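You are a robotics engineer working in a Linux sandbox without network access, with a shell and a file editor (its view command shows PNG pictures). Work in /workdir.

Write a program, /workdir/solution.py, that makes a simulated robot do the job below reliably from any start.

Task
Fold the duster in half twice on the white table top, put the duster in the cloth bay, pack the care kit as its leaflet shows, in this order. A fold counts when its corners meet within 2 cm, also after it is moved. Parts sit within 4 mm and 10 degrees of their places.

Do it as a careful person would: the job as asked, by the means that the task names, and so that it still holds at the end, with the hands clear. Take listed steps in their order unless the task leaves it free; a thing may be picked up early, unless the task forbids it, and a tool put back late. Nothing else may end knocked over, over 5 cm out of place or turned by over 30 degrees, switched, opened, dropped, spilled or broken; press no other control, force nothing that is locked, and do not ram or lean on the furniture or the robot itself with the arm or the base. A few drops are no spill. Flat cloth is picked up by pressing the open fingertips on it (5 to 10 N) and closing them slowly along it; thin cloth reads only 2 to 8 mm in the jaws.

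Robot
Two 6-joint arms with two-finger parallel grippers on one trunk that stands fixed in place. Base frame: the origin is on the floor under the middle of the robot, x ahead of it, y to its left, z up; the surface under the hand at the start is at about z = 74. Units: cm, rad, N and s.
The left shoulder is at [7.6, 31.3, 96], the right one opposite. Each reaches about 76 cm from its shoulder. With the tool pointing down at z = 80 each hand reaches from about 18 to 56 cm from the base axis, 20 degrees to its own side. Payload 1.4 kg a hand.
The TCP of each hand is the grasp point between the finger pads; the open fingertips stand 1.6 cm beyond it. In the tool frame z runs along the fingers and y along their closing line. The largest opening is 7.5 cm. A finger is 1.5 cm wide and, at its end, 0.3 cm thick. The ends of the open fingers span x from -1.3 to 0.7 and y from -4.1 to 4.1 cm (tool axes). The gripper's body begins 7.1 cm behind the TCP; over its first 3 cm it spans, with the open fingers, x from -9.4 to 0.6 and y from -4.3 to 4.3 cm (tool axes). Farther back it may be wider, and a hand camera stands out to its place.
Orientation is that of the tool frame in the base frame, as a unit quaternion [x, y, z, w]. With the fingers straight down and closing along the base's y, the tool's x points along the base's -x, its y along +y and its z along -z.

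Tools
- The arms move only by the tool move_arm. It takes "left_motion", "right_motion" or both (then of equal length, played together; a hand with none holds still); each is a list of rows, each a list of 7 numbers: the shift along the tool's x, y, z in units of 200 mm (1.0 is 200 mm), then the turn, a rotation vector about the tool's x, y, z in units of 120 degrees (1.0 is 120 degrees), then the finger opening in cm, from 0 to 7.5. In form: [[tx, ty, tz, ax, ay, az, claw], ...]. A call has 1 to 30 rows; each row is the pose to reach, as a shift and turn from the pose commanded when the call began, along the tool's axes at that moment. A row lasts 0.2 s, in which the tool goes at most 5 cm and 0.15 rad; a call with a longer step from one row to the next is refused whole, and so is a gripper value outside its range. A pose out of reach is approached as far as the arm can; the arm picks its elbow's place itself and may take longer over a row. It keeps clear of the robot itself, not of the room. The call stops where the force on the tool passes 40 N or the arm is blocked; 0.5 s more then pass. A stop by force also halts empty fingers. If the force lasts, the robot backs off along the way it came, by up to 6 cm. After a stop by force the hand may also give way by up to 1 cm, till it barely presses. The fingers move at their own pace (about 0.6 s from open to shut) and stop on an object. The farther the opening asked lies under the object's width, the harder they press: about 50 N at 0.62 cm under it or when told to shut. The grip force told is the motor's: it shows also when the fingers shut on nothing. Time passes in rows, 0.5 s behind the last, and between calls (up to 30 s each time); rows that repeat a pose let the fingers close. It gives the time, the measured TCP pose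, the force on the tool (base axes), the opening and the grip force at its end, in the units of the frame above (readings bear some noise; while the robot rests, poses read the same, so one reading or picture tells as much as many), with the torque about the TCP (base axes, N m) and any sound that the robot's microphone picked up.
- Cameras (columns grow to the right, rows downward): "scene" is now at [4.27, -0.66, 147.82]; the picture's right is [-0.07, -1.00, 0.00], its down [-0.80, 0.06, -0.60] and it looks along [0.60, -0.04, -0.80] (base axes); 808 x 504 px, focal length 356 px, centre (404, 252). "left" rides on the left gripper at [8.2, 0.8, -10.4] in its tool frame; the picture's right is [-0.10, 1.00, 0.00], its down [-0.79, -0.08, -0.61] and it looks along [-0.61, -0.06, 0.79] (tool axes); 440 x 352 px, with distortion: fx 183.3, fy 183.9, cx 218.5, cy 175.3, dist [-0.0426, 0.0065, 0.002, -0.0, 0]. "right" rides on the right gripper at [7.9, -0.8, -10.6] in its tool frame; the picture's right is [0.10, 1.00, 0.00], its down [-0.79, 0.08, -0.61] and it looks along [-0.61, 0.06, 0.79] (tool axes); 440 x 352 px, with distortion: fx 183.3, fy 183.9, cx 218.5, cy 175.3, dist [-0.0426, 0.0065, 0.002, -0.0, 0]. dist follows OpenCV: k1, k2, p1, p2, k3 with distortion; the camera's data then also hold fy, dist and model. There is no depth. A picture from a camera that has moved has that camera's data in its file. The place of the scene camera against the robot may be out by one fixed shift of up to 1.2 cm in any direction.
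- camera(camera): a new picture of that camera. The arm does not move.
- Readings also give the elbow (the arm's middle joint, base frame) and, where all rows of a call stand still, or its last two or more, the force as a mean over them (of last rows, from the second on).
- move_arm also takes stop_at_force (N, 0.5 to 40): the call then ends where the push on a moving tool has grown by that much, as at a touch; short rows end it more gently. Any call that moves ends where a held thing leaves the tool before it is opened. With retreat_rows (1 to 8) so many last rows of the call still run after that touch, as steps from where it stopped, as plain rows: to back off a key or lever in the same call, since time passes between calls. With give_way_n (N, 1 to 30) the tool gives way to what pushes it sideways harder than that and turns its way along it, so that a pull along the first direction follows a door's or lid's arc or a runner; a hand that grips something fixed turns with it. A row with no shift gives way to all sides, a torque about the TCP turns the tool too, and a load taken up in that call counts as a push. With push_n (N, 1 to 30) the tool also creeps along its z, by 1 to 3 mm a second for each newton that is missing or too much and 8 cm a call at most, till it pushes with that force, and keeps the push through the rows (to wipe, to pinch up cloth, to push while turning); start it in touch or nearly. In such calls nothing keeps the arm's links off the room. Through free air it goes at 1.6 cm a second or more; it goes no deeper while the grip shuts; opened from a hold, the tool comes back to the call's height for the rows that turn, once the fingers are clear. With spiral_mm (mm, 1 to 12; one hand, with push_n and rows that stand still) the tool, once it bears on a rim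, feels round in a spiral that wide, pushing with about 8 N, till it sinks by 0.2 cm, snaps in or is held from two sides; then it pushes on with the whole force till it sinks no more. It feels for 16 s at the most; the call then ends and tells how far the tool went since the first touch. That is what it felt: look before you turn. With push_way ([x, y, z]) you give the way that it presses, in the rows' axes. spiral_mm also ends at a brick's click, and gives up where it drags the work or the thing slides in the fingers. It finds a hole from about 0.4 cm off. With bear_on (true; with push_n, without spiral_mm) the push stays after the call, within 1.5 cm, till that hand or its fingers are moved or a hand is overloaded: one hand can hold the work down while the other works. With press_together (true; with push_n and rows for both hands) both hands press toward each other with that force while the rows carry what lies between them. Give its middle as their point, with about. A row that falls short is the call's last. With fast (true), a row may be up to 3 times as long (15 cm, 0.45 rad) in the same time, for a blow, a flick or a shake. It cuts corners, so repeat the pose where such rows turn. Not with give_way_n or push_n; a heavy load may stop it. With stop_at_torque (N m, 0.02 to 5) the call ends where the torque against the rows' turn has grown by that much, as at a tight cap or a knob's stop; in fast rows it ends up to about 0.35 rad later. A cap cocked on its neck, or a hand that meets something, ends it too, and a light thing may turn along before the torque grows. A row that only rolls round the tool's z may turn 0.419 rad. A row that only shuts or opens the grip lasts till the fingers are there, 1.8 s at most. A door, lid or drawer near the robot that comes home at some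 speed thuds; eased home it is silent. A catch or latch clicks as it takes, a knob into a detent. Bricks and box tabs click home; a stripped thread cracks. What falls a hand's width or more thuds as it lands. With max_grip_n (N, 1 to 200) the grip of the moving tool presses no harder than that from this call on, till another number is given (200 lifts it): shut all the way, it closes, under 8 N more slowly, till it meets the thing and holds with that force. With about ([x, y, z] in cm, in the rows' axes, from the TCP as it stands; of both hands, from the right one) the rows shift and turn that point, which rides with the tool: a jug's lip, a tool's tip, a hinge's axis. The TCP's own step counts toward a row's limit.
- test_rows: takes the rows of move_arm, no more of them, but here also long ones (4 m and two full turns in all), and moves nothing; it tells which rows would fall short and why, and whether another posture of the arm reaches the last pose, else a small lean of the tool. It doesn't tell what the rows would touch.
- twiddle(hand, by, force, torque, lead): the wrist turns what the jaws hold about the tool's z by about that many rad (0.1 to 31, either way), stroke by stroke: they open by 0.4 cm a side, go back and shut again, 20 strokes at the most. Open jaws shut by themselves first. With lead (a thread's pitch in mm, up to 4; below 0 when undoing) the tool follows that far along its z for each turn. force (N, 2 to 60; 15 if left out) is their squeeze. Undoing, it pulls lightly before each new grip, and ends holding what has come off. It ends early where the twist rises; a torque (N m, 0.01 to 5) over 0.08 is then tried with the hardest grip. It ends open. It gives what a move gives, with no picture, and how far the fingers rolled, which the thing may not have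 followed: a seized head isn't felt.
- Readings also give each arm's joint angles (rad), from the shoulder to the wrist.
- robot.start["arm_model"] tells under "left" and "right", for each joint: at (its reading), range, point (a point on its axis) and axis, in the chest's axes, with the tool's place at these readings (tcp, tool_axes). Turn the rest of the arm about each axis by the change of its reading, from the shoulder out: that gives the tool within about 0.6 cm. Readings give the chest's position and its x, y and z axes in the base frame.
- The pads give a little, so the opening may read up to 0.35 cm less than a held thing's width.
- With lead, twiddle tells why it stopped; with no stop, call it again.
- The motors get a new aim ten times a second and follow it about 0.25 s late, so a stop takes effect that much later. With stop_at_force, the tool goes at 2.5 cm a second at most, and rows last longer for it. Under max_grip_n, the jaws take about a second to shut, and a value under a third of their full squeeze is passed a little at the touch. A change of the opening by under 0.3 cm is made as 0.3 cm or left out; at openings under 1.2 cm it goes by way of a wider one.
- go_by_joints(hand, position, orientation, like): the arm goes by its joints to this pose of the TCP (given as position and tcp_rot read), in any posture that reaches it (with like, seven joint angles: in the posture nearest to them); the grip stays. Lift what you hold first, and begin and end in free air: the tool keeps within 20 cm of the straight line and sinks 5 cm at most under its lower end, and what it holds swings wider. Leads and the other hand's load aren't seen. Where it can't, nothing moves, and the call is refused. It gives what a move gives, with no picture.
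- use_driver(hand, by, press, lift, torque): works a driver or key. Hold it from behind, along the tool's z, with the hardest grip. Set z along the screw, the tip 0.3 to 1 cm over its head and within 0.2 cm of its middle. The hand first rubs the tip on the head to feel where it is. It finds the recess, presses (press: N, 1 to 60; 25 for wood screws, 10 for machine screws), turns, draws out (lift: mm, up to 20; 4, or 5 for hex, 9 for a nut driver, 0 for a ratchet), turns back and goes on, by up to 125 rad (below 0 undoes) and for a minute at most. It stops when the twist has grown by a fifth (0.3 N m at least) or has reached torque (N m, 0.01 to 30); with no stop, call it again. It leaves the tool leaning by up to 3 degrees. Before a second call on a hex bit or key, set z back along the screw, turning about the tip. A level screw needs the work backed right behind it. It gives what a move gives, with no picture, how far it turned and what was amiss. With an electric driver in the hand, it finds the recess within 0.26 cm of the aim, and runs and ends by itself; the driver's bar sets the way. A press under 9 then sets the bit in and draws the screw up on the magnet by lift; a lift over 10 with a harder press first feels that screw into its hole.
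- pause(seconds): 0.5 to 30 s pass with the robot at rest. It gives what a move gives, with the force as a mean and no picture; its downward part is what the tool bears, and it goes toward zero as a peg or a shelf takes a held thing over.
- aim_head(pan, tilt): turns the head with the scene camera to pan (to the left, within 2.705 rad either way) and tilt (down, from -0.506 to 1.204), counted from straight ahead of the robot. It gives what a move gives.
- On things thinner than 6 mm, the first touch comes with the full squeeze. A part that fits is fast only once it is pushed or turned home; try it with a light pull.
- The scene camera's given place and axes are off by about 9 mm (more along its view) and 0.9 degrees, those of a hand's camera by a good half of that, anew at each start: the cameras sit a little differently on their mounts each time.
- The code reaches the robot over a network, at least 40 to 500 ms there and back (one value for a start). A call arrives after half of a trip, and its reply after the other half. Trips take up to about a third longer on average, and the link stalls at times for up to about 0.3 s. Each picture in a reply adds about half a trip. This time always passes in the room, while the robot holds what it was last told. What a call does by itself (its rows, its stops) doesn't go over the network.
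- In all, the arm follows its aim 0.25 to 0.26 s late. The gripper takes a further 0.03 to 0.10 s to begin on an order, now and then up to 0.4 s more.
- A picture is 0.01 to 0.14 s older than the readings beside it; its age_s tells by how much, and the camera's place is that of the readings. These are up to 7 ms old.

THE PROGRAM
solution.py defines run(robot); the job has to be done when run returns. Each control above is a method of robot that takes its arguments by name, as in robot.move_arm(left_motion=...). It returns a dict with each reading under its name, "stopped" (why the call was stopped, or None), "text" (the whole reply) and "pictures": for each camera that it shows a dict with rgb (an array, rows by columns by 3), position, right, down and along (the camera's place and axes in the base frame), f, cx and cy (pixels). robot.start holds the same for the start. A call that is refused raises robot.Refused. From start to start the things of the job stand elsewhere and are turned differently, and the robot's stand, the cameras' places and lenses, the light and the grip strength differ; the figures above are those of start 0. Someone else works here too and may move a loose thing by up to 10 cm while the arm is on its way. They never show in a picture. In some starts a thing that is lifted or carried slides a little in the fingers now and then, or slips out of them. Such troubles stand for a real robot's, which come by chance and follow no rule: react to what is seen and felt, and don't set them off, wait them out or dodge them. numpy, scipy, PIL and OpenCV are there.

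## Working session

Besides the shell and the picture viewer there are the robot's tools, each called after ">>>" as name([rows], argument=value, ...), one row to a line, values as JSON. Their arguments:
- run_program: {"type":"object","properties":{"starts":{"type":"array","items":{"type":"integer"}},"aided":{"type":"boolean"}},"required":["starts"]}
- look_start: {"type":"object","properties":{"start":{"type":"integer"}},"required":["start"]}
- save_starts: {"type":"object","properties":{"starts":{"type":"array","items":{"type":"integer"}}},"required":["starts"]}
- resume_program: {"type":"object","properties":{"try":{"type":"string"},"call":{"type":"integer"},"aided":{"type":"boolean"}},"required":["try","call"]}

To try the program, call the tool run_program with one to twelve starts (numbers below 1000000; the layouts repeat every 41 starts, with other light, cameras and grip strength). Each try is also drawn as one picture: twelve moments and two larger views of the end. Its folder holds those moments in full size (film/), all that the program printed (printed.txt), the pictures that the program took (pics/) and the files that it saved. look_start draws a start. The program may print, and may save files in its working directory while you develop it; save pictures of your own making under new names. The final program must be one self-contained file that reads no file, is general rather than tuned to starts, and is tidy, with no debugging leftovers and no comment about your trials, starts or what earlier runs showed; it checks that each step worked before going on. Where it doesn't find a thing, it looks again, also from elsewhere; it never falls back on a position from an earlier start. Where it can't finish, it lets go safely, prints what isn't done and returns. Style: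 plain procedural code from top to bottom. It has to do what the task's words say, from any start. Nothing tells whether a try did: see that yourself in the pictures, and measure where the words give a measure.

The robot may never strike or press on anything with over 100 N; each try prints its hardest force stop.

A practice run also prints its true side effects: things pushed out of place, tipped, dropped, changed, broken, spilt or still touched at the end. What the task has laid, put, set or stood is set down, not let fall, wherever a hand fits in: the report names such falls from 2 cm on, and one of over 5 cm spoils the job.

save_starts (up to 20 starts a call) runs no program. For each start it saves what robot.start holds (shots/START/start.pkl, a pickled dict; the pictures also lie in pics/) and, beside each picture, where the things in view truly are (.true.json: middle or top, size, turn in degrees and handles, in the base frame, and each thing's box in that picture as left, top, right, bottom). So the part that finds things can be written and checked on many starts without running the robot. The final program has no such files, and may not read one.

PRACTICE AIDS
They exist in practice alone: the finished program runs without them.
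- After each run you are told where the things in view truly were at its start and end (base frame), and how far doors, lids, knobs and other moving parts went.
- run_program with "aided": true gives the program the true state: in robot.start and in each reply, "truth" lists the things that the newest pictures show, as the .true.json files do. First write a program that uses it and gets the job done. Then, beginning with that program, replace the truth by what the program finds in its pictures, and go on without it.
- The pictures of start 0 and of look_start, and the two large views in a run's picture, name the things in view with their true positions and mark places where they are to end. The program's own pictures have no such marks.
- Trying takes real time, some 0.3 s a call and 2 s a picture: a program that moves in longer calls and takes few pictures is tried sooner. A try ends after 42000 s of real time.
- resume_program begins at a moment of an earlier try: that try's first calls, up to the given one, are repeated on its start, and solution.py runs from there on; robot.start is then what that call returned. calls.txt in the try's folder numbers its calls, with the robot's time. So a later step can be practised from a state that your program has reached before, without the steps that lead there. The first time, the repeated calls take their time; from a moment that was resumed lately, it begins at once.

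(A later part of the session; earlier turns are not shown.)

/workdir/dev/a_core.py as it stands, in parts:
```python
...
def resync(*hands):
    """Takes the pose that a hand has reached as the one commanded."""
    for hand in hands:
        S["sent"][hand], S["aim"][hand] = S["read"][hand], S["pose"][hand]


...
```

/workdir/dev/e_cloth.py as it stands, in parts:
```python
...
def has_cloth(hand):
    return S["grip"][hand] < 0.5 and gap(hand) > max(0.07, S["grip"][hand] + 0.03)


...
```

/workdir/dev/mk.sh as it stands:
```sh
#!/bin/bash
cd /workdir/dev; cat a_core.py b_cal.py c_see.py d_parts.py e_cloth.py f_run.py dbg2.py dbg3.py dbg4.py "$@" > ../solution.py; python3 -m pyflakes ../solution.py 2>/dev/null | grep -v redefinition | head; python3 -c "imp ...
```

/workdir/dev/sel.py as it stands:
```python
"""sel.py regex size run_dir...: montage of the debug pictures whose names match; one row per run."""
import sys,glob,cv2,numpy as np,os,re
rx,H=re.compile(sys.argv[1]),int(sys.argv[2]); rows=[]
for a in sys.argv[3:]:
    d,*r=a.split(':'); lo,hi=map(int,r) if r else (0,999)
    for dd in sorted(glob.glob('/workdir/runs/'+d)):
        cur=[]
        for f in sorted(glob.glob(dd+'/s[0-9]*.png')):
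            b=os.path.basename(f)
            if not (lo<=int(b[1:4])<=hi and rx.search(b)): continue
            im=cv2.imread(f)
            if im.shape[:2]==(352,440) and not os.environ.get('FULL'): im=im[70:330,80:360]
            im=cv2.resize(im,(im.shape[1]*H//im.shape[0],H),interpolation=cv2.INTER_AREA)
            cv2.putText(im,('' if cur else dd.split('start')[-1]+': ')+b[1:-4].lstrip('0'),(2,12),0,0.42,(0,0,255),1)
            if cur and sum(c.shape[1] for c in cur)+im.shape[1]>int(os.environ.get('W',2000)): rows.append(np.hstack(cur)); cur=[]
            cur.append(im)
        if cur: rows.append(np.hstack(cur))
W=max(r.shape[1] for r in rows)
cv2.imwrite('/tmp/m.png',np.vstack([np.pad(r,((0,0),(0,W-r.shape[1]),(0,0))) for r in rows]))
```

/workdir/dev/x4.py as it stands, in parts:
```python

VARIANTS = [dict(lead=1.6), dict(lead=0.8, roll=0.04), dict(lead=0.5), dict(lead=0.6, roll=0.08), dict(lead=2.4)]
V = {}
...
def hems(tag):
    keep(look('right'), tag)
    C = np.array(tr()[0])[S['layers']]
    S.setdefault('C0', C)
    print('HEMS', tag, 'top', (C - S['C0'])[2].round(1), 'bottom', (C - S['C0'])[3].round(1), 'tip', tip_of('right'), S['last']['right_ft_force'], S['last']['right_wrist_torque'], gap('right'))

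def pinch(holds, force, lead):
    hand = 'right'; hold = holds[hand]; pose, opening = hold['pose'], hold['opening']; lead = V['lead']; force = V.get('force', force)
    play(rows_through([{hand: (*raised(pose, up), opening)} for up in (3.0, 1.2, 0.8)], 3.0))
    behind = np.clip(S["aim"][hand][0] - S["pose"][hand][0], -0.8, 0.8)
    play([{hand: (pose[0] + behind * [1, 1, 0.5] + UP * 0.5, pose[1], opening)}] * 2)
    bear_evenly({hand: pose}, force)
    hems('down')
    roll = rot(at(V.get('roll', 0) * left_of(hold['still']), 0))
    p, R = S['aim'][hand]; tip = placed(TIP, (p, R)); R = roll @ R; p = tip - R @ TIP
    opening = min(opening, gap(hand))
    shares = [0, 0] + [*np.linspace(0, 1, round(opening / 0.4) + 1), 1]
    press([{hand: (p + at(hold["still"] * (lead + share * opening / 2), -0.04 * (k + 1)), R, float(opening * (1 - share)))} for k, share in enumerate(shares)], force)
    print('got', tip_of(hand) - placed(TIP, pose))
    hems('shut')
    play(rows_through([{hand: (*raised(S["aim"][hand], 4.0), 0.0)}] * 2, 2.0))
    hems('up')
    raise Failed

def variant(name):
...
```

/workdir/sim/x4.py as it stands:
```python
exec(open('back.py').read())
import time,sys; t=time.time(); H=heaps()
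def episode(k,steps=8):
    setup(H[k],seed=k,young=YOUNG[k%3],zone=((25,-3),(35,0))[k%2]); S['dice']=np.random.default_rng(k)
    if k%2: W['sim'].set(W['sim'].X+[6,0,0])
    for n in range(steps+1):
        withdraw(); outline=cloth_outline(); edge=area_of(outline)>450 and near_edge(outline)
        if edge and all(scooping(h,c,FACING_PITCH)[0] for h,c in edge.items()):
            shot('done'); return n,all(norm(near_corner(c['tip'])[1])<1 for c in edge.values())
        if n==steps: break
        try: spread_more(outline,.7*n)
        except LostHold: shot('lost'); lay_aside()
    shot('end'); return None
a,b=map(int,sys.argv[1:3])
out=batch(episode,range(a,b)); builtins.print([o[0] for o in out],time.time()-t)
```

View /tmp/m.png

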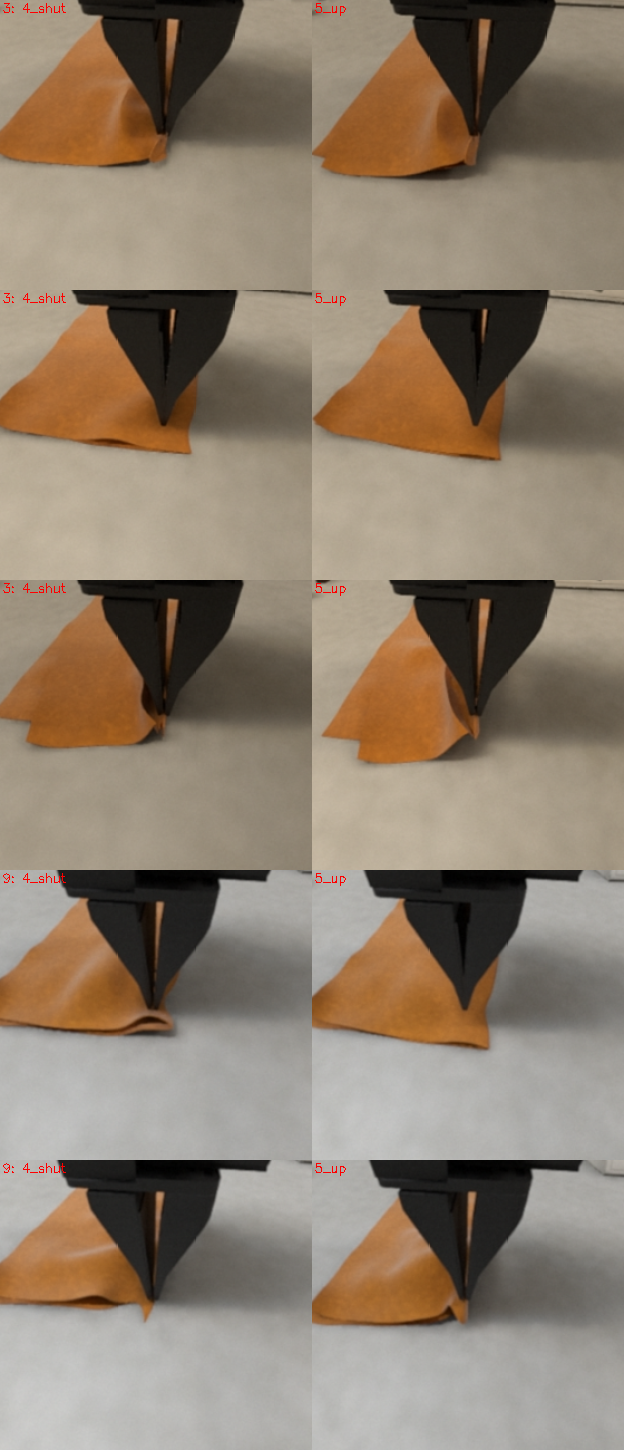

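```bash
cd /workdir/dev; python3 - <<'EOF'
s=open('x4.py').read()
s=s.replace("VARIANTS = [dict(lead=1.6), dict(lead=0.8, roll=0.04), dict(lead=0.5), dict(lead=0.6, roll=0.08), dict(lead=2.4)]","VARIANTS = [dict(lead=1.0, force=3), dict(lead=1.3, roll=0.02), dict(lead=2.2)]")
s=s.replace("    hems('up')\n    raise Failed\n","    hems('up'); resync('right')\n    if has_cloth('right'): raise Failed\n")
open('x4.py','w').write(s)
EOF
./mk.sh l2.py x4.py; rm -rf /tmp/variant; mkdir /tmp/variant
```

```text
(no output)
```

>>> resume_program(try="185_start3", call=335, aided=true)

```text
start 3: the program ran to its end; ended at 496 s after 29 calls; force stops 0; side effects: ck cloth is still touched; picture: runs/193_start3/film.png
truly, at the start (base frame, cm): duster middle [41.4, -12.6, 76.3], its own corners [[35.3, -12.5, 74.1], [38.0, -22.5, 74.1], [36.0, -12.8, 78.3], [43.4, -1.0, 74.1]], 23% lying open; white table top top [51.0, -12.0, 74.0], turned -90.0 degrees; cloth bay top [44.5, -44.5, 74.4], turned -90.0 degrees; worktop oil bottle middle [43.5, 22.1, 79.6], turned 58.0 degrees; green beeswax tin middle [58.4, 14.6, 76.3], turned -46.0 degrees; touch up pot middle [21.3, 33.6, 76.9], turned 46.0 degrees; cork block middle [27.5, 25.6, 77.7], turned -114.0 degrees; brown filler stick middle [71.5, 26.5, 77.0], turned 82.0 degrees; white filler stick middle [46.7, 13.8, 77.0], turned -99.0 degrees; black filler stick middle [62.8, 26.2, 77.0], turned 148.0 degrees; yellow filler stick middle [29.0, 3.0, 77.0], turned -102.0 degrees; folded shorts middle [36.0, 68.8, 76.4], turned -89.0 degrees; folded shorts middle [35.4, 67.9, 74.8], turned -91.0 degrees; care kit caddy middle [38.1, -44.5, 75.7], turned -90.0 degrees
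truly, at the end (base frame, cm): duster middle [45.8, -0.2, 74.5], its own corners [[61.9, 3.2, 74.1], [60.8, 4.1, 74.8], [31.6, 6.6, 74.7], [33.8, 9.7, 74.1]], 48% lying open; white table top top [51.0, -12.0, 74.0], turned -90.0 degrees; worktop oil bottle middle [33.5, 37.6, 79.6], turned 85.0 degrees; green beeswax tin middle [53.7, 37.4, 76.3], turned -21.0 degrees; touch up pot middle [21.3, 33.6, 76.9], turned 46.0 degrees; cork block middle [44.1, 32.9, 77.7], turned -85.0 degrees; brown filler stick middle [71.5, 26.5, 77.0], turned 82.0 degrees; white filler stick middle [41.0, 40.4, 77.0], turned -72.0 degrees; black filler stick middle [62.8, 26.2, 77.0], turned 148.0 degrees; yellow filler stick middle [31.8, 28.6, 77.0], turned -92.0 degrees; folded shorts middle [36.0, 68.8, 76.4], turned -89.0 degrees; folded shorts middle [35.4, 67.9, 74.8], turned -91.0 degrees; care kit caddy middle [38.1, -44.5, 75.7], turned -90.0 degrees
```

>>> resume_program(try="185_start3", call=335, aided=true)

```text
start 3: the program ran to its end; ended at 498 s after 30 calls; force stops 0; side effects: ck cloth is still touched; picture: runs/194_start3/film.png
truly, at the start (base frame, cm): duster middle [41.4, -12.6, 76.3], its own corners [[35.3, -12.5, 74.1], [38.0, -22.5, 74.1], [36.0, -12.8, 78.3], [43.4, -1.0, 74.1]], 23% lying open; white table top top [51.0, -12.0, 74.0], turned -90.0 degrees; cloth bay top [44.5, -44.5, 74.4], turned -90.0 degrees; worktop oil bottle middle [43.5, 22.1, 79.6], turned 58.0 degrees; green beeswax tin middle [58.4, 14.6, 76.3], turned -46.0 degrees; touch up pot middle [21.3, 33.6, 76.9], turned 46.0 degrees; cork block middle [27.5, 25.6, 77.7], turned -114.0 degrees; brown filler stick middle [71.5, 26.5, 77.0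], turned 82.0 degrees; white filler stick middle [46.7, 13.8, 77.0], turned -99.0 degrees; black filler stick middle [62.8, 26.2, 77.0], turned 148.0 degrees; yellow filler stick middle [29.0, 3.0, 77.0], turned -102.0 degrees; folded shorts middle [36.0, 68.8, 76.4], turned -89.0 degrees; folded shorts middle [35.4, 67.9, 74.8], turned -91.0 degrees; care kit caddy middle [38.1, -44.5, 75.7], turned -90.0 degrees
truly, at the end (base frame, cm): duster middle [46.4, -0.1, 74.3], its own corners [[62.3, 2.8, 74.1], [61.9, 3.2, 74.7], [33.0, 8.5, 74.7], [34.5, 9.7, 74.1]], 49% lying open; worktop oil bottle middle [33.5, 37.6, 79.6], turned 85.0 degrees; green beeswax tin middle [53.7, 37.4, 76.3], turned -21.0 degrees; touch up pot middle [21.3, 33.6, 76.9], turned 46.0 degrees; cork block middle [44.1, 32.9, 77.7], turned -85.0 degrees; brown filler stick middle [71.5, 26.5, 77.0], turned 82.0 degrees; white filler stick middle [41.0, 40.4, 77.0], turned -72.0 degrees; black filler stick middle [62.8, 26.2, 77.0], turned 148.0 degrees; yellow filler stick middle [31.8, 28.6, 77.0], turned -92.0 degrees; folded shorts middle [36.0, 68.8, 76.4], turned -89.0 degrees; folded shorts middle [35.4, 67.9, 74.8], turned -91.0 degrees; care kit caddy middle [38.1, -44.5, 75.7], turned -90.0 degrees
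```

>>> resume_program(try="185_start3", call=335, aided=true)

```text
start 3: the program ran to its end; ended at 481 s after 16 calls; force stops 0; side effects: ck cloth is still touched; picture: runs/195_start3/film.png
truly, at the start (base frame, cm): duster middle [41.4, -12.6, 76.3], its own corners [[35.3, -12.5, 74.1], [38.0, -22.5, 74.1], [36.0, -12.8, 78.3], [43.4, -1.0, 74.1]], 23% lying open; white table top top [51.0, -12.0, 74.0], turned -90.0 degrees; cloth bay top [44.5, -44.5, 74.4], turned -90.0 degrees; worktop oil bottle middle [43.5, 22.1, 79.6], turned 58.0 degrees; green beeswax tin middle [58.4, 14.6, 76.3], turned -46.0 degrees; touch up pot middle [21.3, 33.6, 76.9], turned 46.0 degrees; cork block middle [27.5, 25.6, 77.7], turned -114.0 degrees; brown filler stick middle [71.5, 26.5, 77.0], turned 82.0 degrees; white filler stick middle [46.7, 13.8, 77.0], turned -99.0 degrees; black filler stick middle [62.8, 26.2, 77.0], turned 148.0 degrees; yellow filler stick middle [29.0, 3.0, 77.0], turned -102.0 degrees; folded shorts middle [36.0, 68.8, 76.4], turned -89.0 degrees; folded shorts middle [35.4, 67.9, 74.8], turned -91.0 degrees; care kit caddy middle [38.1, -44.5, 75.7], turned -90.0 degrees
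truly, at the end (base frame, cm): duster middle [46.4, 0.0, 74.4], its own corners [[62.3, 3.2, 74.1], [62.0, 3.7, 74.8], [33.0, 7.8, 74.7], [34.1, 9.7, 74.1]], 48% lying open; worktop oil bottle middle [33.5, 37.6, 79.6], turned 85.0 degrees; green beeswax tin middle [53.7, 37.4, 76.3], turned -21.0 degrees; touch up pot middle [21.3, 33.6, 76.9], turned 46.0 degrees; cork block middle [44.1, 32.9, 77.7], turned -85.0 degrees; brown filler stick middle [71.5, 26.5, 77.0], turned 82.0 degrees; white filler stick middle [41.0, 40.4, 77.0], turned -72.0 degrees; black filler stick middle [62.8, 26.2, 77.0], turned 148.0 degrees; yellow filler stick middle [31.8, 28.6, 77.0], turned -92.0 degrees; folded shorts middle [36.0, 68.8, 76.4], turned -89.0 degrees; folded shorts middle [35.4, 67.9, 74.8], turned -91.0 degrees; care kit caddy middle [38.1, -44.5, 75.7], turned -90.0 degrees
```

>>> resume_program(try="185_start9", call=336, aided=true)

```text
start 9: the program ran to its end; ended at 538 s after 13 calls; force stops 0; side effects: ck cloth is still touched; picture: runs/196_start9/film.png
truly, at the start (base frame, cm): duster middle [46.4, -18.3, 76.2], its own corners [[41.6, -18.1, 74.1], [44.7, -27.9, 74.1], [39.1, -16.8, 77.1], [54.7, -7.0, 74.1]], 21% lying open; white table top top [51.0, -17.0, 74.0], turned -90.0 degrees; cloth bay top [44.5, -49.5, 74.4], turned -90.0 degrees; worktop oil bottle middle [61.0, 15.2, 79.6], turned 125.0 degrees; green beeswax tin middle [61.8, 27.5, 76.3], turned -39.0 degrees; touch up pot middle [48.6, 19.8, 76.9], turned 40.0 degrees; cork block middle [43.2, 5.3, 77.7], turned 29.0 degrees; brown filler stick middle [38.8, 16.2, 77.0], turned -14.0 degrees; white filler stick middle [54.3, 7.5, 77.0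], turned 112.0 degrees; black filler stick middle [33.5, 22.1, 77.0], turned -97.0 degrees; yellow filler stick middle [37.0, -0.3, 77.0], turned 32.0 degrees; folded shorts middle [36.0, 63.8, 76.4], turned -89.0 degrees; folded shorts middle [35.4, 62.9, 74.8], turned -91.0 degrees; care kit caddy middle [38.1, -49.5, 75.7], turned -90.0 degrees; level middle [56.5, 70.0, 75.8], turned -84.0 degrees
truly, at the end (base frame, cm): duster middle [46.8, -0.3, 74.5], its own corners [[33.6, 9.0, 74.1], [61.7, 2.8, 74.6], [62.5, 2.8, 74.9], [34.1, 8.7, 75.2]], 48% lying open; white table top top [51.0, -17.0, 74.0], turned -90.0 degrees; worktop oil bottle middle [32.8, 35.5, 79.6], turned 153.0 degrees; green beeswax tin middle [61.8, 27.5, 76.3], turned -39.0 degrees; touch up pot middle [45.5, 26.7, 76.9], turned 49.0 degrees; cork block middle [52.9, 33.9, 77.7], turned 94.0 degrees; brown filler stick middle [27.6, 28.2, 77.0], turned -3.0 degrees; white filler stick middle [40.8, 29.5, 77.0], turned 180.0 degrees; black filler stick middle [42.8, 35.6, 77.0], turned -80.0 degrees; yellow filler stick middle [36.4, 26.7, 77.0], turned 84.0 degrees; folded shorts middle [36.0, 63.8, 76.4], turned -89.0 degrees; folded shorts middle [35.4, 62.9, 74.8], turned -91.0 degrees
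```

>>> resume_program(try="185_start9", call=336, aided=true)

```text
start 9: the program ran to its end; ended at 554 s after 26 calls; force stops 0; side effects: ck cloth is still touched; picture: runs/197_start9/film.png
truly, at the start (base frame, cm): duster middle [46.4, -18.3, 76.2], its own corners [[41.6, -18.1, 74.1], [44.7, -27.9, 74.1], [39.1, -16.8, 77.1], [54.7, -7.0, 74.1]], 21% lying open; white table top top [51.0, -17.0, 74.0], turned -90.0 degrees; cloth bay top [44.5, -49.5, 74.4], turned -90.0 degrees; worktop oil bottle middle [61.0, 15.2, 79.6], turned 125.0 degrees; green beeswax tin middle [61.8, 27.5, 76.3], turned -39.0 degrees; touch up pot middle [48.6, 19.8, 76.9], turned 40.0 degrees; cork block middle [43.2, 5.3, 77.7], turned 29.0 degrees; brown filler stick middle [38.8, 16.2, 77.0], turned -14.0 degrees; white filler stick middle [54.3, 7.5, 77.0], turned 112.0 degrees; black filler stick middle [33.5, 22.1, 77.0], turned -97.0 degrees; yellow filler stick middle [37.0, -0.3, 77.0], turned 32.0 degrees; folded shorts middle [36.0, 63.8, 76.4], turned -89.0 degrees; folded shorts middle [35.4, 62.9, 74.8], turned -91.0 degrees; care kit caddy middle [38.1, -49.5, 75.7], turned -90.0 degrees; level middle [56.5, 70.0, 75.8], turned -84.0 degrees
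truly, at the end (base frame, cm): duster middle [45.9, 0.2, 74.4], its own corners [[32.3, 8.9, 74.1], [60.8, 3.6, 74.6], [61.6, 3.7, 74.9], [32.8, 8.5, 75.3]], 47% lying open; white table top top [51.0, -17.0, 74.0], turned -90.0 degrees; worktop oil bottle middle [32.8, 35.5, 79.6], turned 153.0 degrees; green beeswax tin middle [61.8, 27.5, 76.3], turned -39.0 degrees; touch up pot middle [45.5, 26.7, 76.9], turned 49.0 degrees; cork block middle [52.9, 33.9, 77.7], turned 94.0 degrees; brown filler stick middle [27.6, 28.2, 77.0], turned -3.0 degrees; white filler stick middle [40.8, 29.5, 77.0], turned 180.0 degrees; black filler stick middle [42.8, 35.6, 77.0], turned -80.0 degrees; yellow filler stick middle [36.4, 26.7, 77.0], turned 84.0 degrees; folded shorts middle [36.0, 63.8, 76.4], turned -89.0 degrees; folded shorts middle [35.4, 62.9, 74.8], turned -91.0 degrees
```

>>> resume_program(try="185_start9", call=336, aided=true)

```text
start 9: the program ran to its end; ended at 538 s after 13 calls; force stops 0; side effects: ck cloth is still touched; picture: runs/198_start9/film.png
truly, at the start (base frame, cm): duster middle [46.4, -18.3, 76.2], its own corners [[41.6, -18.1, 74.1], [44.7, -27.9, 74.1], [39.1, -16.8, 77.1], [54.7, -7.0, 74.1]], 21% lying open; white table top top [51.0, -17.0, 74.0], turned -90.0 degrees; cloth bay top [44.5, -49.5, 74.4], turned -90.0 degrees; worktop oil bottle middle [61.0, 15.2, 79.6], turned 125.0 degrees; green beeswax tin middle [61.8, 27.5, 76.3], turned -39.0 degrees; touch up pot middle [48.6, 19.8, 76.9], turned 40.0 degrees; cork block middle [43.2, 5.3, 77.7], turned 29.0 degrees; brown filler stick middle [38.8, 16.2, 77.0], turned -14.0 degrees; white filler stick middle [54.3, 7.5, 77.0],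 turned 112.0 degrees; black filler stick middle [33.5, 22.1, 77.0], turned -97.0 degrees; yellow filler stick middle [37.0, -0.3, 77.0], turned 32.0 degrees; folded shorts middle [36.0, 63.8, 76.4], turned -89.0 degrees; folded shorts middle [35.4, 62.9, 74.8], turned -91.0 degrees; care kit caddy middle [38.1, -49.5, 75.7], turned -90.0 degrees; level middle [56.5, 70.0, 75.8], turned -84.0 degrees
truly, at the end (base frame, cm): duster middle [46.5, -0.2, 74.3], its own corners [[33.8, 10.0, 74.1], [61.6, 2.2, 74.6], [62.4, 2.2, 74.9], [34.4, 9.6, 75.3]], 49% lying open; white table top top [51.0, -17.0, 74.0], turned -90.0 degrees; worktop oil bottle middle [32.8, 35.5, 79.6], turned 153.0 degrees; green beeswax tin middle [61.8, 27.5, 76.3], turned -39.0 degrees; touch up pot middle [45.5, 26.7, 76.9], turned 49.0 degrees; cork block middle [52.9, 33.9, 77.7], turned 94.0 degrees; brown filler stick middle [27.6, 28.2, 77.0], turned -3.0 degrees; white filler stick middle [40.8, 29.5, 77.0], turned 180.0 degrees; black filler stick middle [42.8, 35.6, 77.0], turned -80.0 degrees; yellow filler stick middle [36.4, 26.7, 77.0], turned 84.0 degrees; folded shorts middle [36.0, 63.8, 76.4], turned -89.0 degrees; folded shorts middle [35.4, 62.9, 74.8], turned -91.0 degrees
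```

```bash
cd /workdir/dev; for r in ../runs/19[3-8]*; do echo $r; grep -B1 "HEMS down" $r/log.txt | grep bear | cut -c1-40 | tr '\n' ' '; echo; grep "VARIANT\|HEMS [su]\|got" $r/log.txt | sed 's/tip.*\] \([0-9.]*\)$/ gap \1/' | cut -c1-200; done; W=1900 python3 sel.py '_up' 250 $(cd ../runs; ls -d 19[3-8]*)
```

```text
../runs/193_start3
 475.9    bear right -0.60 6.3 [-0.19 -0  490.9    bear right -0.25 4.3 [-0.1  -0 
 460.4 VARIANT {'lead': 1.0, 'force': 3}
 479.4 got [ 0.04  2.75 -0.03]
 479.4 HEMS shut top [-2.4 -2.2 -0.6] bottom [-0.2  0.6  0. ]  gap 0.0
 480.9 HEMS up top [-2.4 -2.  -0.5] bottom [-0.1  0.8  0. ]  gap 0.0
 494.7 got [-0.17  2.65 -0.06]
 494.7 HEMS shut top [-2.2 -0.5 -0.4] bottom [0.2 2.1 0. ]  gap 0.22
 496.2 HEMS up top [-2.5 -0.6 -0.5] bottom [-0.6  1.8  0. ]  gap 0.22
../runs/194_start3
 474.6    bear right -0.18 7.0 [-0.19 -0  492.2    bear right -0.71 7.4 [-0.18 -0 
 460.4 VARIANT {'lead': 1.3, 'roll': 0.02}
 478.1 got [ 0.26  2.57 -0.08]
 478.1 HEMS shut top [ 0.1  0.7 -0.1] bottom [0.3 0.7 0. ]  gap 0.0
 479.6 HEMS up top [ 0.2  0.9 -0.1] bottom [0.4 0.9 0. ]  gap 0.0
 495.9 got [ 0.69  2.83 -0.11]
 495.9 HEMS shut top [-0.3  1.7 -0.5] bottom [0.4 2.  0. ]  gap 0.18
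 497.5 HEMS up top [-1.1  1.3 -0.5] bottom [0.1 1.9 0. ]  gap 0.18
../runs/195_start3
 475.9    bear right -0.48 8.0 [-0.11 -0 
 460.4 VARIANT {'lead': 2.2}
 479.4 got [ 0.44  3.76 -0.13]
 479.4 HEMS shut top [-0.6  0.3 -0.6] bottom [0.2 1.6 0. ]  gap 0.18
 480.9 HEMS up top [-1.1  0.6 -0.5] bottom [-0.3  1.9  0. ]  gap 0.18
../runs/196_start9
 532.2    bear right -0.12 5.0 [-0.12 -0 
 519.9 VARIANT {'lead': 1.0, 'force': 3}
 535.9 got [-0.57  2.42  0.47]
 535.9 HEMS shut top [0.1 1.3 0. ] bottom [0.1 1.4 0. ]  gap 0.2
 537.6 HEMS up top [-0.4  1.2 -0.2] bottom [-0.3  1.2  0. ]  gap 0.2
../runs/197_start9
 532.2    bear right 0.13 9.2 [-0.11 -0.  548.3    bear right 0.03 7.1 [-0.01  0. 
 519.9 VARIANT {'lead': 1.3, 'roll': 0.02}
 535.9 got [-0.06  2.75  0.29]
 535.9 HEMS shut top [0.4 1.3 0. ] bottom [0.4 1.3 0. ]  gap 0.0
 537.5 HEMS up top [0.4 1.4 0. ] bottom [0.4 1.4 0. ]  gap 0.0
 552.1 got [0.35 2.58 0.33]
 552.1 HEMS shut top [-0.7  1.5 -0.1] bottom [-0.7  1.6  0. ]  gap 0.22
 553.8 HEMS up top [-1.7  1.  -0.1] bottom [-1.6  1.1  0. ]  gap 0.2
../runs/198_start9
 532.2    bear right -0.21 7.3 [-0.16 -0 
 519.9 VARIANT {'lead': 2.2}
 535.9 got [0.29 3.51 0.3 ]
 535.9 HEMS shut top [0.6 1.9 0. ] bottom [0.7 2.1 0. ]  gap 0.2
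 537.6 HEMS up top [-0.1  2.1 -0.1] bottom [-0.1  2.2  0. ]  gap 0.2
```

```bash
cd /workdir/dev
grep -n "^def " d_parts.py; sed -n '/^def in_hand/,$p' d_parts.py
```

```text
8:def find_table(view):
14:def block(low, high):
20:def obstacles(without=()):
34:def distances(points, thing):
43:def clearance(points, things):
47:def hand_points(opening):
56:def placed(points, pose):
60:def table_spots(step, border):
65:def is_upright(pose):
69:def search_part(name, views, near=None, stands=False):
92:def overviews(spot, hand=None):
107:def locate(name):
129:def check_parts():
150:def grasp_of(name, pitch, crosswise):
159:def variants(name, pose):
166:def tool_on(pose, grasp):
172:def behind_plate(held_at, point):
179:def easiest(hand, options, grasp, opening, things, limit=math.inf):
201:def plan_move(hand, name, goals, pitches, without=()):
219:def standing_places(name, hand, wanted, allowed):
232:def lying_places(name, hand):
242:def way_over(hand, goal, load=None):
257:def go_over(hand, goal, load=None):
261:def settle(hand, goal, step=2.0):
270:def closer_look(name, view, pose, radius):
283:def take(plan):
314:def centred(name, held):
321:def holds(plan):
325:def let_go_of(plan, by=1.6):
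332:def in_hand(plan, view, held):
348:def carry(plan, held, goal):
362:def stand(plan, held):
377:def shift_part(hand, name, wanted, allowed, may_lie=False):
410:def pocket_pose(name):
416:def pocket_goals(name):
422:def pockets_in_reach(shift):
438:def locate_caddy():
453:def push_caddy(wall, towards, yaw, pitch, distance):
469:def slide_caddy_sideways(y):
477:def bring_pockets_in_reach():
487:def read_labels():
498:def leaving_out(view, clouds):
508:def above_foam(name):
512:def packed_clouds():
516:def unhidden(view, name, point):
525:def caddy_from(view):
539:def height_in_pocket(name, view):
561:def entry_way(name, goal, lean):
570:def leans_for(plan, held, goal):
582:def line_up(plan, held, seat, lean):
603:def insert(plan, held):
631:def put_back(plan, held):
642:def handy(spots):
647:def is_seated(name):
661:def pack(name):
694:def survey_things(views):
def in_hand(plan, view, held):
    """The part's pose in the tool's frame as this picture shows it; it can slide or swing between the pads."""
    shape, down = PARTS[plan["name"]], -view["tool"][1][2] * [1, 0, 1]
    views = [dict(unhidden(view, plan["name"], placed(held[0], view["tool"])), pose=S["fix"][plan["hand"]]["mount"])]
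    slides = np.array([down * slide + [x, 0, 0] for x, slide in grid((-0.15, 0.0), (0.15, 1.8), 0.15)])
    best = (float(support(shape, views, held[0][None], held[1], shaded=True)[0]) + 0.08, held)
    for swing in (0.0, -0.06, 0.06, -0.13, 0.13, -0.22, 0.22):
        p, R = chain((TIP / 2, rot([0, swing, 0])), (held[0] - TIP / 2, held[1]))
        scores = support(shape, views, p + slides, R, shaded=True) - 0.1 * np.linalg.norm(slides, axis=1)
        p, R = fit_pose(shape, views, (p + slides[scores.argmax()], R), [0.06, 0.02, 0.1, 0, 0.02, 0.005], (2, 1.5))
        score = support(shape, views, p[None], R, shaded=True)[0] - 0.12 * norm(p - held[0]) - 0.6 * abs(swing)
        best = max(best, (float(score), (p, R)), key=lambda pair: pair[0])
    print("in hand", "%.2f" % best[0], held[0], best[1][0] - held[0], np.degrees(rotvec(best[1][1] @ held[1].T)))  # DEV
    return best[1]


def carry(plan, held, goal):
    """Carries the part till it is at the pose goal. Tells whether it is still in the hand."""
    hand, name = plan["hand"], plan["name"]
    S["parts"].pop(name, None)
    load = placed(PARTS[name]["edges"][0][::4], held)
    for _ in range(2):
        if go_over(hand, chain(goal, inverse(held)), load) and holds(plan):
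            return True
        if not holds(plan):
            break
    S["lost at"] = S["pose"][hand][0]
    return False


def stand(plan, held):
    """Carries the part to its goal on the table and sets it down."""
    hand, name, goal = plan["hand"], plan["name"], plan["goal"]
    if not carry(plan, held, raised(goal, 2.0)):
        return False
    held = in_hand(plan, look(hand), held)
    travel({hand: [chain(raised(goal, height), inverse(held)) for height in (1.0, 0.4, 0.0, -0.3)]}, step=1.0)
    st(hand, "stood")  # DEV
    if chain(S["pose"][hand], held)[0][2] > goal[0][2] + 1.8:
        return False
    S["parts"][name] = (at(chain(S["pose"][hand], held)[0], goal[0][2]), goal[1])
    let_go_of(plan)
    return True


def shift_part(hand, name, wanted, allowed, may_lie=False):
    """Stands the part elsewhere, first moving a part that is in the way or turning it as it lies. Tells whether there
    was a way to try."""
    pitches = (-45, -30, -15, 0, 10, 20, 30, 40, 48, 53, 57, 58.5, 63)
    goals = standing_places(name, hand, wanted, allowed)
    plan = plan_move(hand, name, goals, pitches)
    loose = [other for other in S["parts"] if other != name and other not in S["packed"]]
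    unhindered = plan or plan_move(hand, name, goals, pitches, loose)
    if plan is None and unhindered:
        cloud, spot = placed(hand_points(OPEN), tool_on(unhindered["start"], unhindered["grasp"])), S["parts"][name][0]
        for other in sorted(loose, key=lambda other: distances(cloud, obstacles()[other]).min())[:3]:
            goals = standing_places(other, hand, S["table"] + [-15, 48], lambda spots: (
                np.linalg.norm(spots[:, None] - cloud[::8, :2], axis=2).min(1) > 8) & (spots[:, 1] > spot[1]))
            plan = plan or plan_move(hand, other, goals, pitches)
    if plan is None and may_lie and not is_upright(S["parts"][name]):
        plan = plan_move(hand, name, lying_places(name, hand), (-60, -75, -90, -105, -120))
    if plan is None:
        return False
    if hand == "left" and S["aim"]["right"][0][1] > -25 or hand == "right" and S["aim"]["left"][0][1] < 45:
        park(other_hand(hand))
    print("shift", hand, plan["name"], "pitch %.0f cost %.2f" % (np.degrees(plan["pitch"]), plan["cost"]), plan["start"][0], plan["goal"][0])  # DEV
    held = take(plan)
    if held is None or not stand(plan, held):
        put_back(plan, held) if held is not None and holds(plan) else locate(plan["name"])
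    return True


# ---------------------------------------------------------------- packing

POCKET_PITCHES = (0, 5, 10, 15, 20, -8, -15)
LAST_BIT = 1.05


def pocket_pose(name):
    x, y = ROUND_POCKETS[name][:2] if name in ROUND_POCKETS else (FRONT_ROW_X, S["stick pockets"].get(name, 0.0))
    seat = np.array([x, y, FLOOR_Z + PARTS[name]["size"][2] / 2])
    return chain(S["caddy"], (seat, rot([0, 0, math.pi / 2])))


def pocket_goals(name):
    """The part's poses in its pocket; for want of room it may be let go to slide down the last bit by itself."""
    return [(0.5 * short, raised(pose, short)) for pose in variants(name, pocket_pose(name))
            for short in ((0.0, LAST_BIT) if name in STICKS else (0.0,))]


def pockets_in_reach(shift):
    """Whether, with the caddy shifted so, the right hand could set each part in next to the earlier ones."""
    actual = {key: S[key] for key in ("caddy", "parts")}
    S.update(caddy=(S["caddy"][0] + at(shift, 0), S["caddy"][1]), parts={})
    for name in PARTS:
        grasps = (grasp_of(name, pitch, crosswise) for pitch in np.radians(POCKET_PITCHES)
                  for crosswise in ((0, 1) if name == "cork" else (0,)))
        if not any(easiest("right", pocket_goals(name), grasp, width + 0.8, obstacles()) for grasp, width in grasps):
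            print("pocket out of reach", name, shift)  # DEV
            break
        S["parts"][name] = pocket_pose(name)
    all_in = len(S["parts"]) == len(PARTS)
    S.update(actual)
    return all_in


def locate_caddy():
    """Finds the caddy anew; the packed parts have gone along with it."""
    park("right")
    views = [look("scene")]
    score, pose = find_caddy(views)
    if score < SEEN or norm(pose[0] - S["caddy"][0]) > 0.5:
        spot = (S["caddy"] if score < SEEN else pose)[0]
        score, pose = find_caddy(views + overviews(spot, "right"))
        if score < SEEN:
            raise Failed("the caddy is not to be found")
        S["caddy"] = pose
        S["parts"].update({name: pocket_pose(name) for name in S["packed"]})
    print("caddy", score, pose[0], np.degrees(rotvec(pose[1])[2]), S["truth"].get("care kit caddy", {}).get("centre"))  # DEV


def push_caddy(wall, towards, yaw, pitch, distance):
    """Pushes on a point of the caddy's wall with both open fingertips; wall, towards and yaw are in its frame."""
    R, way = S["caddy"][1] @ tool(yaw, pitch), S["caddy"][1] @ at(heading(towards), 0)
    fingers = finger_points(OPEN, 1)[:16] @ R.T
    touch = placed(at(wall, 1.4), S["caddy"]) - way * (fingers @ way).max() - UP * fingers[:, 2].min()
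    S["grip"]["right"] = OPEN
    if go_over("right", (touch - 1.2 * way + UP * 4, R)):
        straight("right", touch - 1.2 * way, step=1.5)
        straight("right", touch + way * distance, step=0.6)
        behind = float((S["aim"]["right"][0] - S["pose"]["right"][0]) @ way)
        straight("right", touch + way * (distance + min(behind + 0.2, 2.2)), step=0.4, rest=1)
        st("right", "pushed")  # DEV
        straight("right", S["pose"]["right"][0] - 1.3 * way, step=1.0)
    locate_caddy()


def slide_caddy_sideways(y):
    for _ in range(3):
        by = y - S["caddy"][0][1]
        if abs(by) > 1.2:
            side = math.copysign(1, by)
            push_caddy((0, -side * CADDY_HALF[1]), side * math.pi / 2, -math.pi / 2, 0.0 if by > 0 else 0.6, abs(by))


def bring_pockets_in_reach():
    """Where the front pockets lie too close to the robot, pushes the empty caddy a little way off."""
    shifts = [(0, 0), (1.5, 0), (3, 0)] + [(3, -aside) for aside in (2.5, 5, 7.5, 10, 12.5)]
    ahead, aside = next((shift for shift in shifts if pockets_in_reach(np.array(shift) - [0.7, 0])), shifts[-1])
    print("shift caddy", ahead, aside)  # DEV
    slide_caddy_sideways(S["caddy"][0][1] + aside)
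    if ahead:
        push_caddy((BAY_X + BAY_HALF, 0), 0.0, 0.0, 0.6, ahead)


def read_labels():
    """Which stick belongs in which pocket: the leaflet's order, unless the labels in front of the pockets differ."""
    spots = placed(np.array([[LABEL_X, y, FOAM_Z] for y in STICK_POCKETS_Y]), S["caddy"])
    votes = 0.2 * np.eye(4)
    for view in overviews(spots.mean(0), "right"):
        pixels = project(view, spots)
        votes += [sample(likeness(view, stick), pixels) * sample(view["free"], pixels, 0) for stick in STICKS]
    print("labels", votes.ravel())  # DEV
    S["stick pockets"] = {STICKS[i]: STICK_POCKETS_Y[j] for i, j in zip(*linear_sum_assignment(-votes))}


def leaving_out(view, clouds):
    """The same picture without what these clouds of points cover."""
    covered = np.zeros_like(view["free"])
    for points in clouds:
        ahead = points[(points - view["pose"][0]) @ view["pose"][1][:, 2] > 1.0]
        if len(ahead):
            cv2.fillPoly(covered, [cv2.convexHull(np.int32(project(view, ahead) + 0.5))], 1)
    return dict(view, free=view["free"] * (1 - cv2.dilate(covered, np.ones((7, 7), np.uint8))))


def above_foam(name):
    return upper_part(PARTS[name], FOAM_Z - FLOOR_Z - PARTS[name]["size"][2] / 2 - 0.1)


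def packed_clouds():
    return [placed(above_foam(name)["edges"][0], S["parts"][name]) for name in S["packed"]]


def unhidden(view, name, point):
    """The same picture without the other parts that stand nearer to the camera than this one, which is at point."""
    eye = view["pose"][0][:2]
    loose = [placed(PARTS[other]["edges"][0], pose) for other, pose in S["parts"].items()
             if other not in (name, *S["packed"])]
    return leaving_out(view, [cloud for cloud in packed_clouds() + loose
                              if norm(cloud.mean(0)[:2] - eye) < norm(point[:2] - eye) - 1])


def caddy_from(view):
    """The caddy's pose as this close picture shows it, or None if it is no longer there."""
    def support_of(pose):
        return support(CADDY, [view], pose[0][None], pose[1], shaded=True)[0]

    p, R = S["caddy"]
    places = np.array([p + at(shift, z) for shift in grid((-1.6, -1.6), (1.6, 1.6), 0.2) for z in (-0.35, 0.0, 0.35)])
    likely = places[np.argsort(-support(CADDY, [view], places, R, shaded=True))[:4]]
    pose = max((fit_pose(CADDY, [view], (place, R), [0.5, 0.5, 0.2, 0.004, 0.004, 0.015], (7, 4, 2, 1.5))
                for place in (p, *likely)), key=support_of)
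    print("caddy_from %.2f" % support_of(pose))  # DEV
    return pose if support_of(pose) > 0.25 else None


def height_in_pocket(name, view):
    """How far above its seat the picture shows the part in its pocket, or None if it is not there."""
    view = unhidden(view, name, pocket_pose(name)[0])
    p, R = chain(caddy_from(leaving_out(view, packed_clouds())) or S["caddy"], chain(inverse(S["caddy"]), pocket_pose(name)))
    heights = np.arange(-0.3, 3.0, 0.15)
    scores = np.max([support(above_foam(name), [view], p + [x, y, 0] + heights[:, None] * UP, R, shaded=True)
                     for x, y in grid((-0.1, -0.1), (0.1, 0.1), 0.1)], 0) - 0.05 * np.maximum(heights - 0.3, 0)
    print("in pocket", name, "%.2f at %.2f" % (scores.max(), heights[scores.argmax()]), "low %.2f" % scores[:6].max())  # DEV
    keep(view, name + "_in", shapes=[(above_foam(name), (p + heights[scores.argmax()] * UP, R))])  # DEV
    beside = p + [at(shift, FOAM_Z - FLOOR_Z) for shift in grid((-1.8, -1.8), (1.8, 1.8), 0.15)]
    on_foam = support(PARTS[name], [view], beside, R, shaded=True).max()
    print("   on foam %.2f" % on_foam)  # DEV
    return heights[scores.argmax()] if scores.max() > max(0.15, on_foam - 0.1) else None


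# The way of a part's lowest corner into the pocket's corner: two shifts, the height over the foam, the share of tilt.
ENTRY = [(-0.25, -0.25, 0.7, 1), (-0.25, -0.25, 0.3, 1), (-0.25, -0.25, 0.0, 1), (-0.25, -0.25, -0.3, 1), (-0.25, -0.25, -0.5, 1),
         (0.0, -0.25, -0.55, 1), (0.3, -0.25, -0.55, 1), (0.6, -0.2, -0.55, 1), (0.45, 0.1, -0.6, 1),
         (0.35, 0.4, -0.6, 1), (0.3, 0.65, -0.65, 1), (0.3, 0.45, -0.8, 0.9), (0.3, 0.3, -1.0, 0.7),
         (0.2, 0.2, -1.2, 0.45), (0.1, 0.1, -1.4, 0.2), (0, 0, -1.6, 0), (0, 0, -1.6, 0)]


def entry_way(name, goal, lean):
    """The part's poses on the way into the pocket: tilted towards lean, its low corner is guided by the walls."""
    size = PARTS[name]["size"]
    corner = at(lean * size[:2] * (0.35 if PARTS[name]["round"] else 0.5), -size[2] / 2)
    tilt = np.cross(UP, at(lean * np.maximum(0.28 / size[:2], 0.05), 0))
    return [chain(goal, (corner + at(lean * [a, b], FOAM_Z - FLOOR_Z + height) - rot(tilt * share) @ corner,
                         rot(tilt * share))) for a, b, height, share in ENTRY]


def leans_for(plan, held, goal):
    """The sides towards which the hand has room to tilt the part, the best first."""
    hand, things, ranked = plan["hand"], obstacles((plan["name"],)), []
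    for lean in np.array([(1, 1), (-1, -1), (1, -1), (-1, 1)]):
        way = [chain(pose, inverse(held)) for pose in entry_way(plan["name"], goal, lean)[::3]]
        room = min(clearance(placed(hand_points(plan["width"]), pose), things) for pose in way)
        if room > 0.2 and min(margin(hand, *pose) for pose in way) > 0.02 and accepted({hand: way[1:4]}):
            ranked.append((-min(room, 1.0), len(ranked), lean))
    print("leans", ranked)  # DEV
    return [lean for _, _, lean in sorted(ranked)] or [np.zeros(2)]


def line_up(plan, held, seat, lean):
    """Brings the part to the start of its way in by the hand's camera. Gives the tool's way and the part's hold."""
    hand, name = plan["hand"], plan["name"]
    held = in_hand(plan, look(hand), held)
    for _ in range(4):
        view = look(hand)
        caddy = caddy_from(leaving_out(view, packed_clouds() + [placed(PARTS[name]["edges"][0], chain(view["tool"], held))]))
        if caddy is None:
            return None, held
        way = [chain(pose, inverse(held)) for pose in entry_way(name, chain(caddy, seat), lean)]
        off = np.append(way[0][0] - view["tool"][0], rotvec(way[0][1] @ view["tool"][1].T))
        keep(view, name + "_servo", shapes=[(CADDY, caddy), (PARTS[name], chain(view["tool"], held))], k=2)  # DEV
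        T = S["truth"]  # DEV
        if TN[name] in T and "care kit caddy" in T:  # DEV
            print("servo", name, off[:3], np.degrees(off[3:]), "caddy", caddy[0] - S["caddy"][0], "err", np.array(T[TN[name]]["centre"]) - T["care kit caddy"]["centre"] + [0, 0, 1.7] - chain(view["tool"], held)[0] + caddy[0], T["care kit caddy"]["centre"])  # DEV
        if norm(off[:3] * [1, 1, 0.5]) < 0.18 and norm(off[3:]) < 0.025:
            break
        straight(hand, *nudged(S["aim"][hand], off))
    return way, held


def insert(plan, held):
    """Carries the part over its pocket and sets it in. Tells whether it is in; if not, it may still be held."""
    hand, name, depth = plan["hand"], plan["name"], FOAM_Z - FLOOR_Z
    goal = (pocket_pose(name)[0], plan["goal"][1])
    seat, rest = chain(inverse(S["caddy"]), goal), LAST_BIT - (plan["goal"][0] - goal[0])[2]
    if not carry(plan, held, raised(goal, depth + 1.6)):
        return False
    for lean, shift in zip(6 * leans_for(plan, held, goal), [(0, 0), (0, 0), (-0.3, 0), (0.3, 0), (0, -0.3), (0, 0.3)]):
        way, held = line_up(plan, held, (seat[0] + at(shift, 0), seat[1]), lean)
        if way is None:
            break
        lag = 0.5 * (S["aim"][hand][0] - S["pose"][hand][0])
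        play(rows_through([{hand: (p + lag, R, 0.0)} for p, R in way[1:]]))
        above = S["pose"][hand][0][2] - way[-1][0][2]
        st(hand, "entered %s %.2f" % (lean, above))  # DEV
        if holds(plan) and above < 0.7:
            if rest > 0.5:
                straight(hand, *raised(S["aim"][hand], -rest - 0.45), step=0.5, rest=1)
                st(hand, "home %.2f" % (S["pose"][hand][0][2] - way[-1][0][2] + rest))  # DEV
            let_go_of(plan, 0.9)
            return True
        if not holds(plan):
            S["lost at"] = S["pose"][hand][0]
            break
        straight(hand, *raised(way[-1], 3.2))
    return False


def put_back(plan, held):
    """Stands a part that could not be brought to its goal on free table."""
    hand, name = plan["hand"], plan["name"]
    goals = standing_places(name, hand, S["pose"][hand][0][:2], lambda spots: spots[:, 1] > S["caddy"][0][1])
    choice = easiest(hand, goals, plan["grasp"], plan["width"] + 0.8, obstacles((name,)))
    if choice is None or not stand(dict(plan, goal=choice[1]), held):
        if holds(plan):
            raise Failed(f"there is no way to set the part '{name}' down")
        locate(name)


def handy(spots):
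    """Which of these spots the right hand reaches with its fingers straight down."""
    return (np.linalg.norm(spots - BASE["right"][:2], axis=1) < 46) & (spots[:, 1] > S["caddy"][0][1])


def is_seated(name):
    """Looks whether the part sits all the way down in its pocket, and notes where it is."""
    heights = [height_in_pocket(name, look("right"))]
    if heights[0] is None or heights[0] > 0.65:
        heights += [height_in_pocket(name, view) for view in overviews(pocket_pose(name)[0], "right")]
    heights = [height for height in heights if height is not None]
    if not heights:
        locate(name)
        return False
    height = np.median(heights)
    S["parts"][name] = raised(pocket_pose(name), height * (height > 0.65))
    return height <= 0.65


def pack(name):
    """Gets the part into its pocket; the left hand first passes it over where the right one cannot reach it."""
    relay, stuck = np.array([max(30.0, S["table"][0] - 27), -8.0]), 0
    for _ in range(10):
        park("left")
        if S["aim"]["right"][0][1] > S["caddy"][0][1] + 12:
            park("right")
        check_parts()
        if name not in S["parts"]:
            locate(name)
        plan = plan_move("right", name, pocket_goals(name), POCKET_PITCHES)
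        if plan is None:
            hands = ("left", "right") if S["parts"][name][0][1] > 3 else ("right", "left")
            if not any(shift_part(hand, name, relay - [0, 8 * (hand == "right")], handy, stuck > 0) for hand in hands):
                stuck += 1
                if stuck > 2:
                    raise Failed("no hand can take it where it is")
                locate(name)
            continue
        print("insert", name, "pitch %.0f cost %.2f" % (np.degrees(plan["pitch"]), plan["cost"]), plan["start"][0], np.degrees(angle_of(-chain(plan["goal"], plan["grasp"])[1][:, 0])).round(), plan["goal"][0][2] - pocket_pose(name)[0][2])  # DEV
        held = take(plan)
        if insert(plan, held) if held else norm((plan["start"][0] - pocket_pose(name)[0])[:2]) < 1:
            if is_seated(name):
                S["packed"].append(name)
                return
        elif held and holds(plan):
            put_back(plan, held)
            locate_caddy()
        else:
            locate(name)
    raise Failed("it is not in its pocket")


def survey_things(views):
    """Finds the caddy, the table and the parts in the survey's pictures."""
    views = [studied(view) for view in views]
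    score, S["caddy"] = find_caddy([view for view in views if view["name"] != "left"])
    if score < SEEN:
        raise Failed("the caddy is not to be found")
    S.update(table=find_table(views[0]), parts={}, packed=[], shown={}, duster=None)
    S["stick pockets"] = dict(zip(STICKS, STICK_POCKETS_Y))
    print("caddy", score, S["caddy"][0], "table", S["table"], S["stick pockets"])  # DEV
    for name in PARTS:
        score, pose = search_part(name, [view for view in views if view["name"] != "right"], stands=True)
        if score > SEEN:
            S["parts"][name] = pose
        if score < 0.45:
            attempt(f"finding the part '{name}'", locate, name)
```

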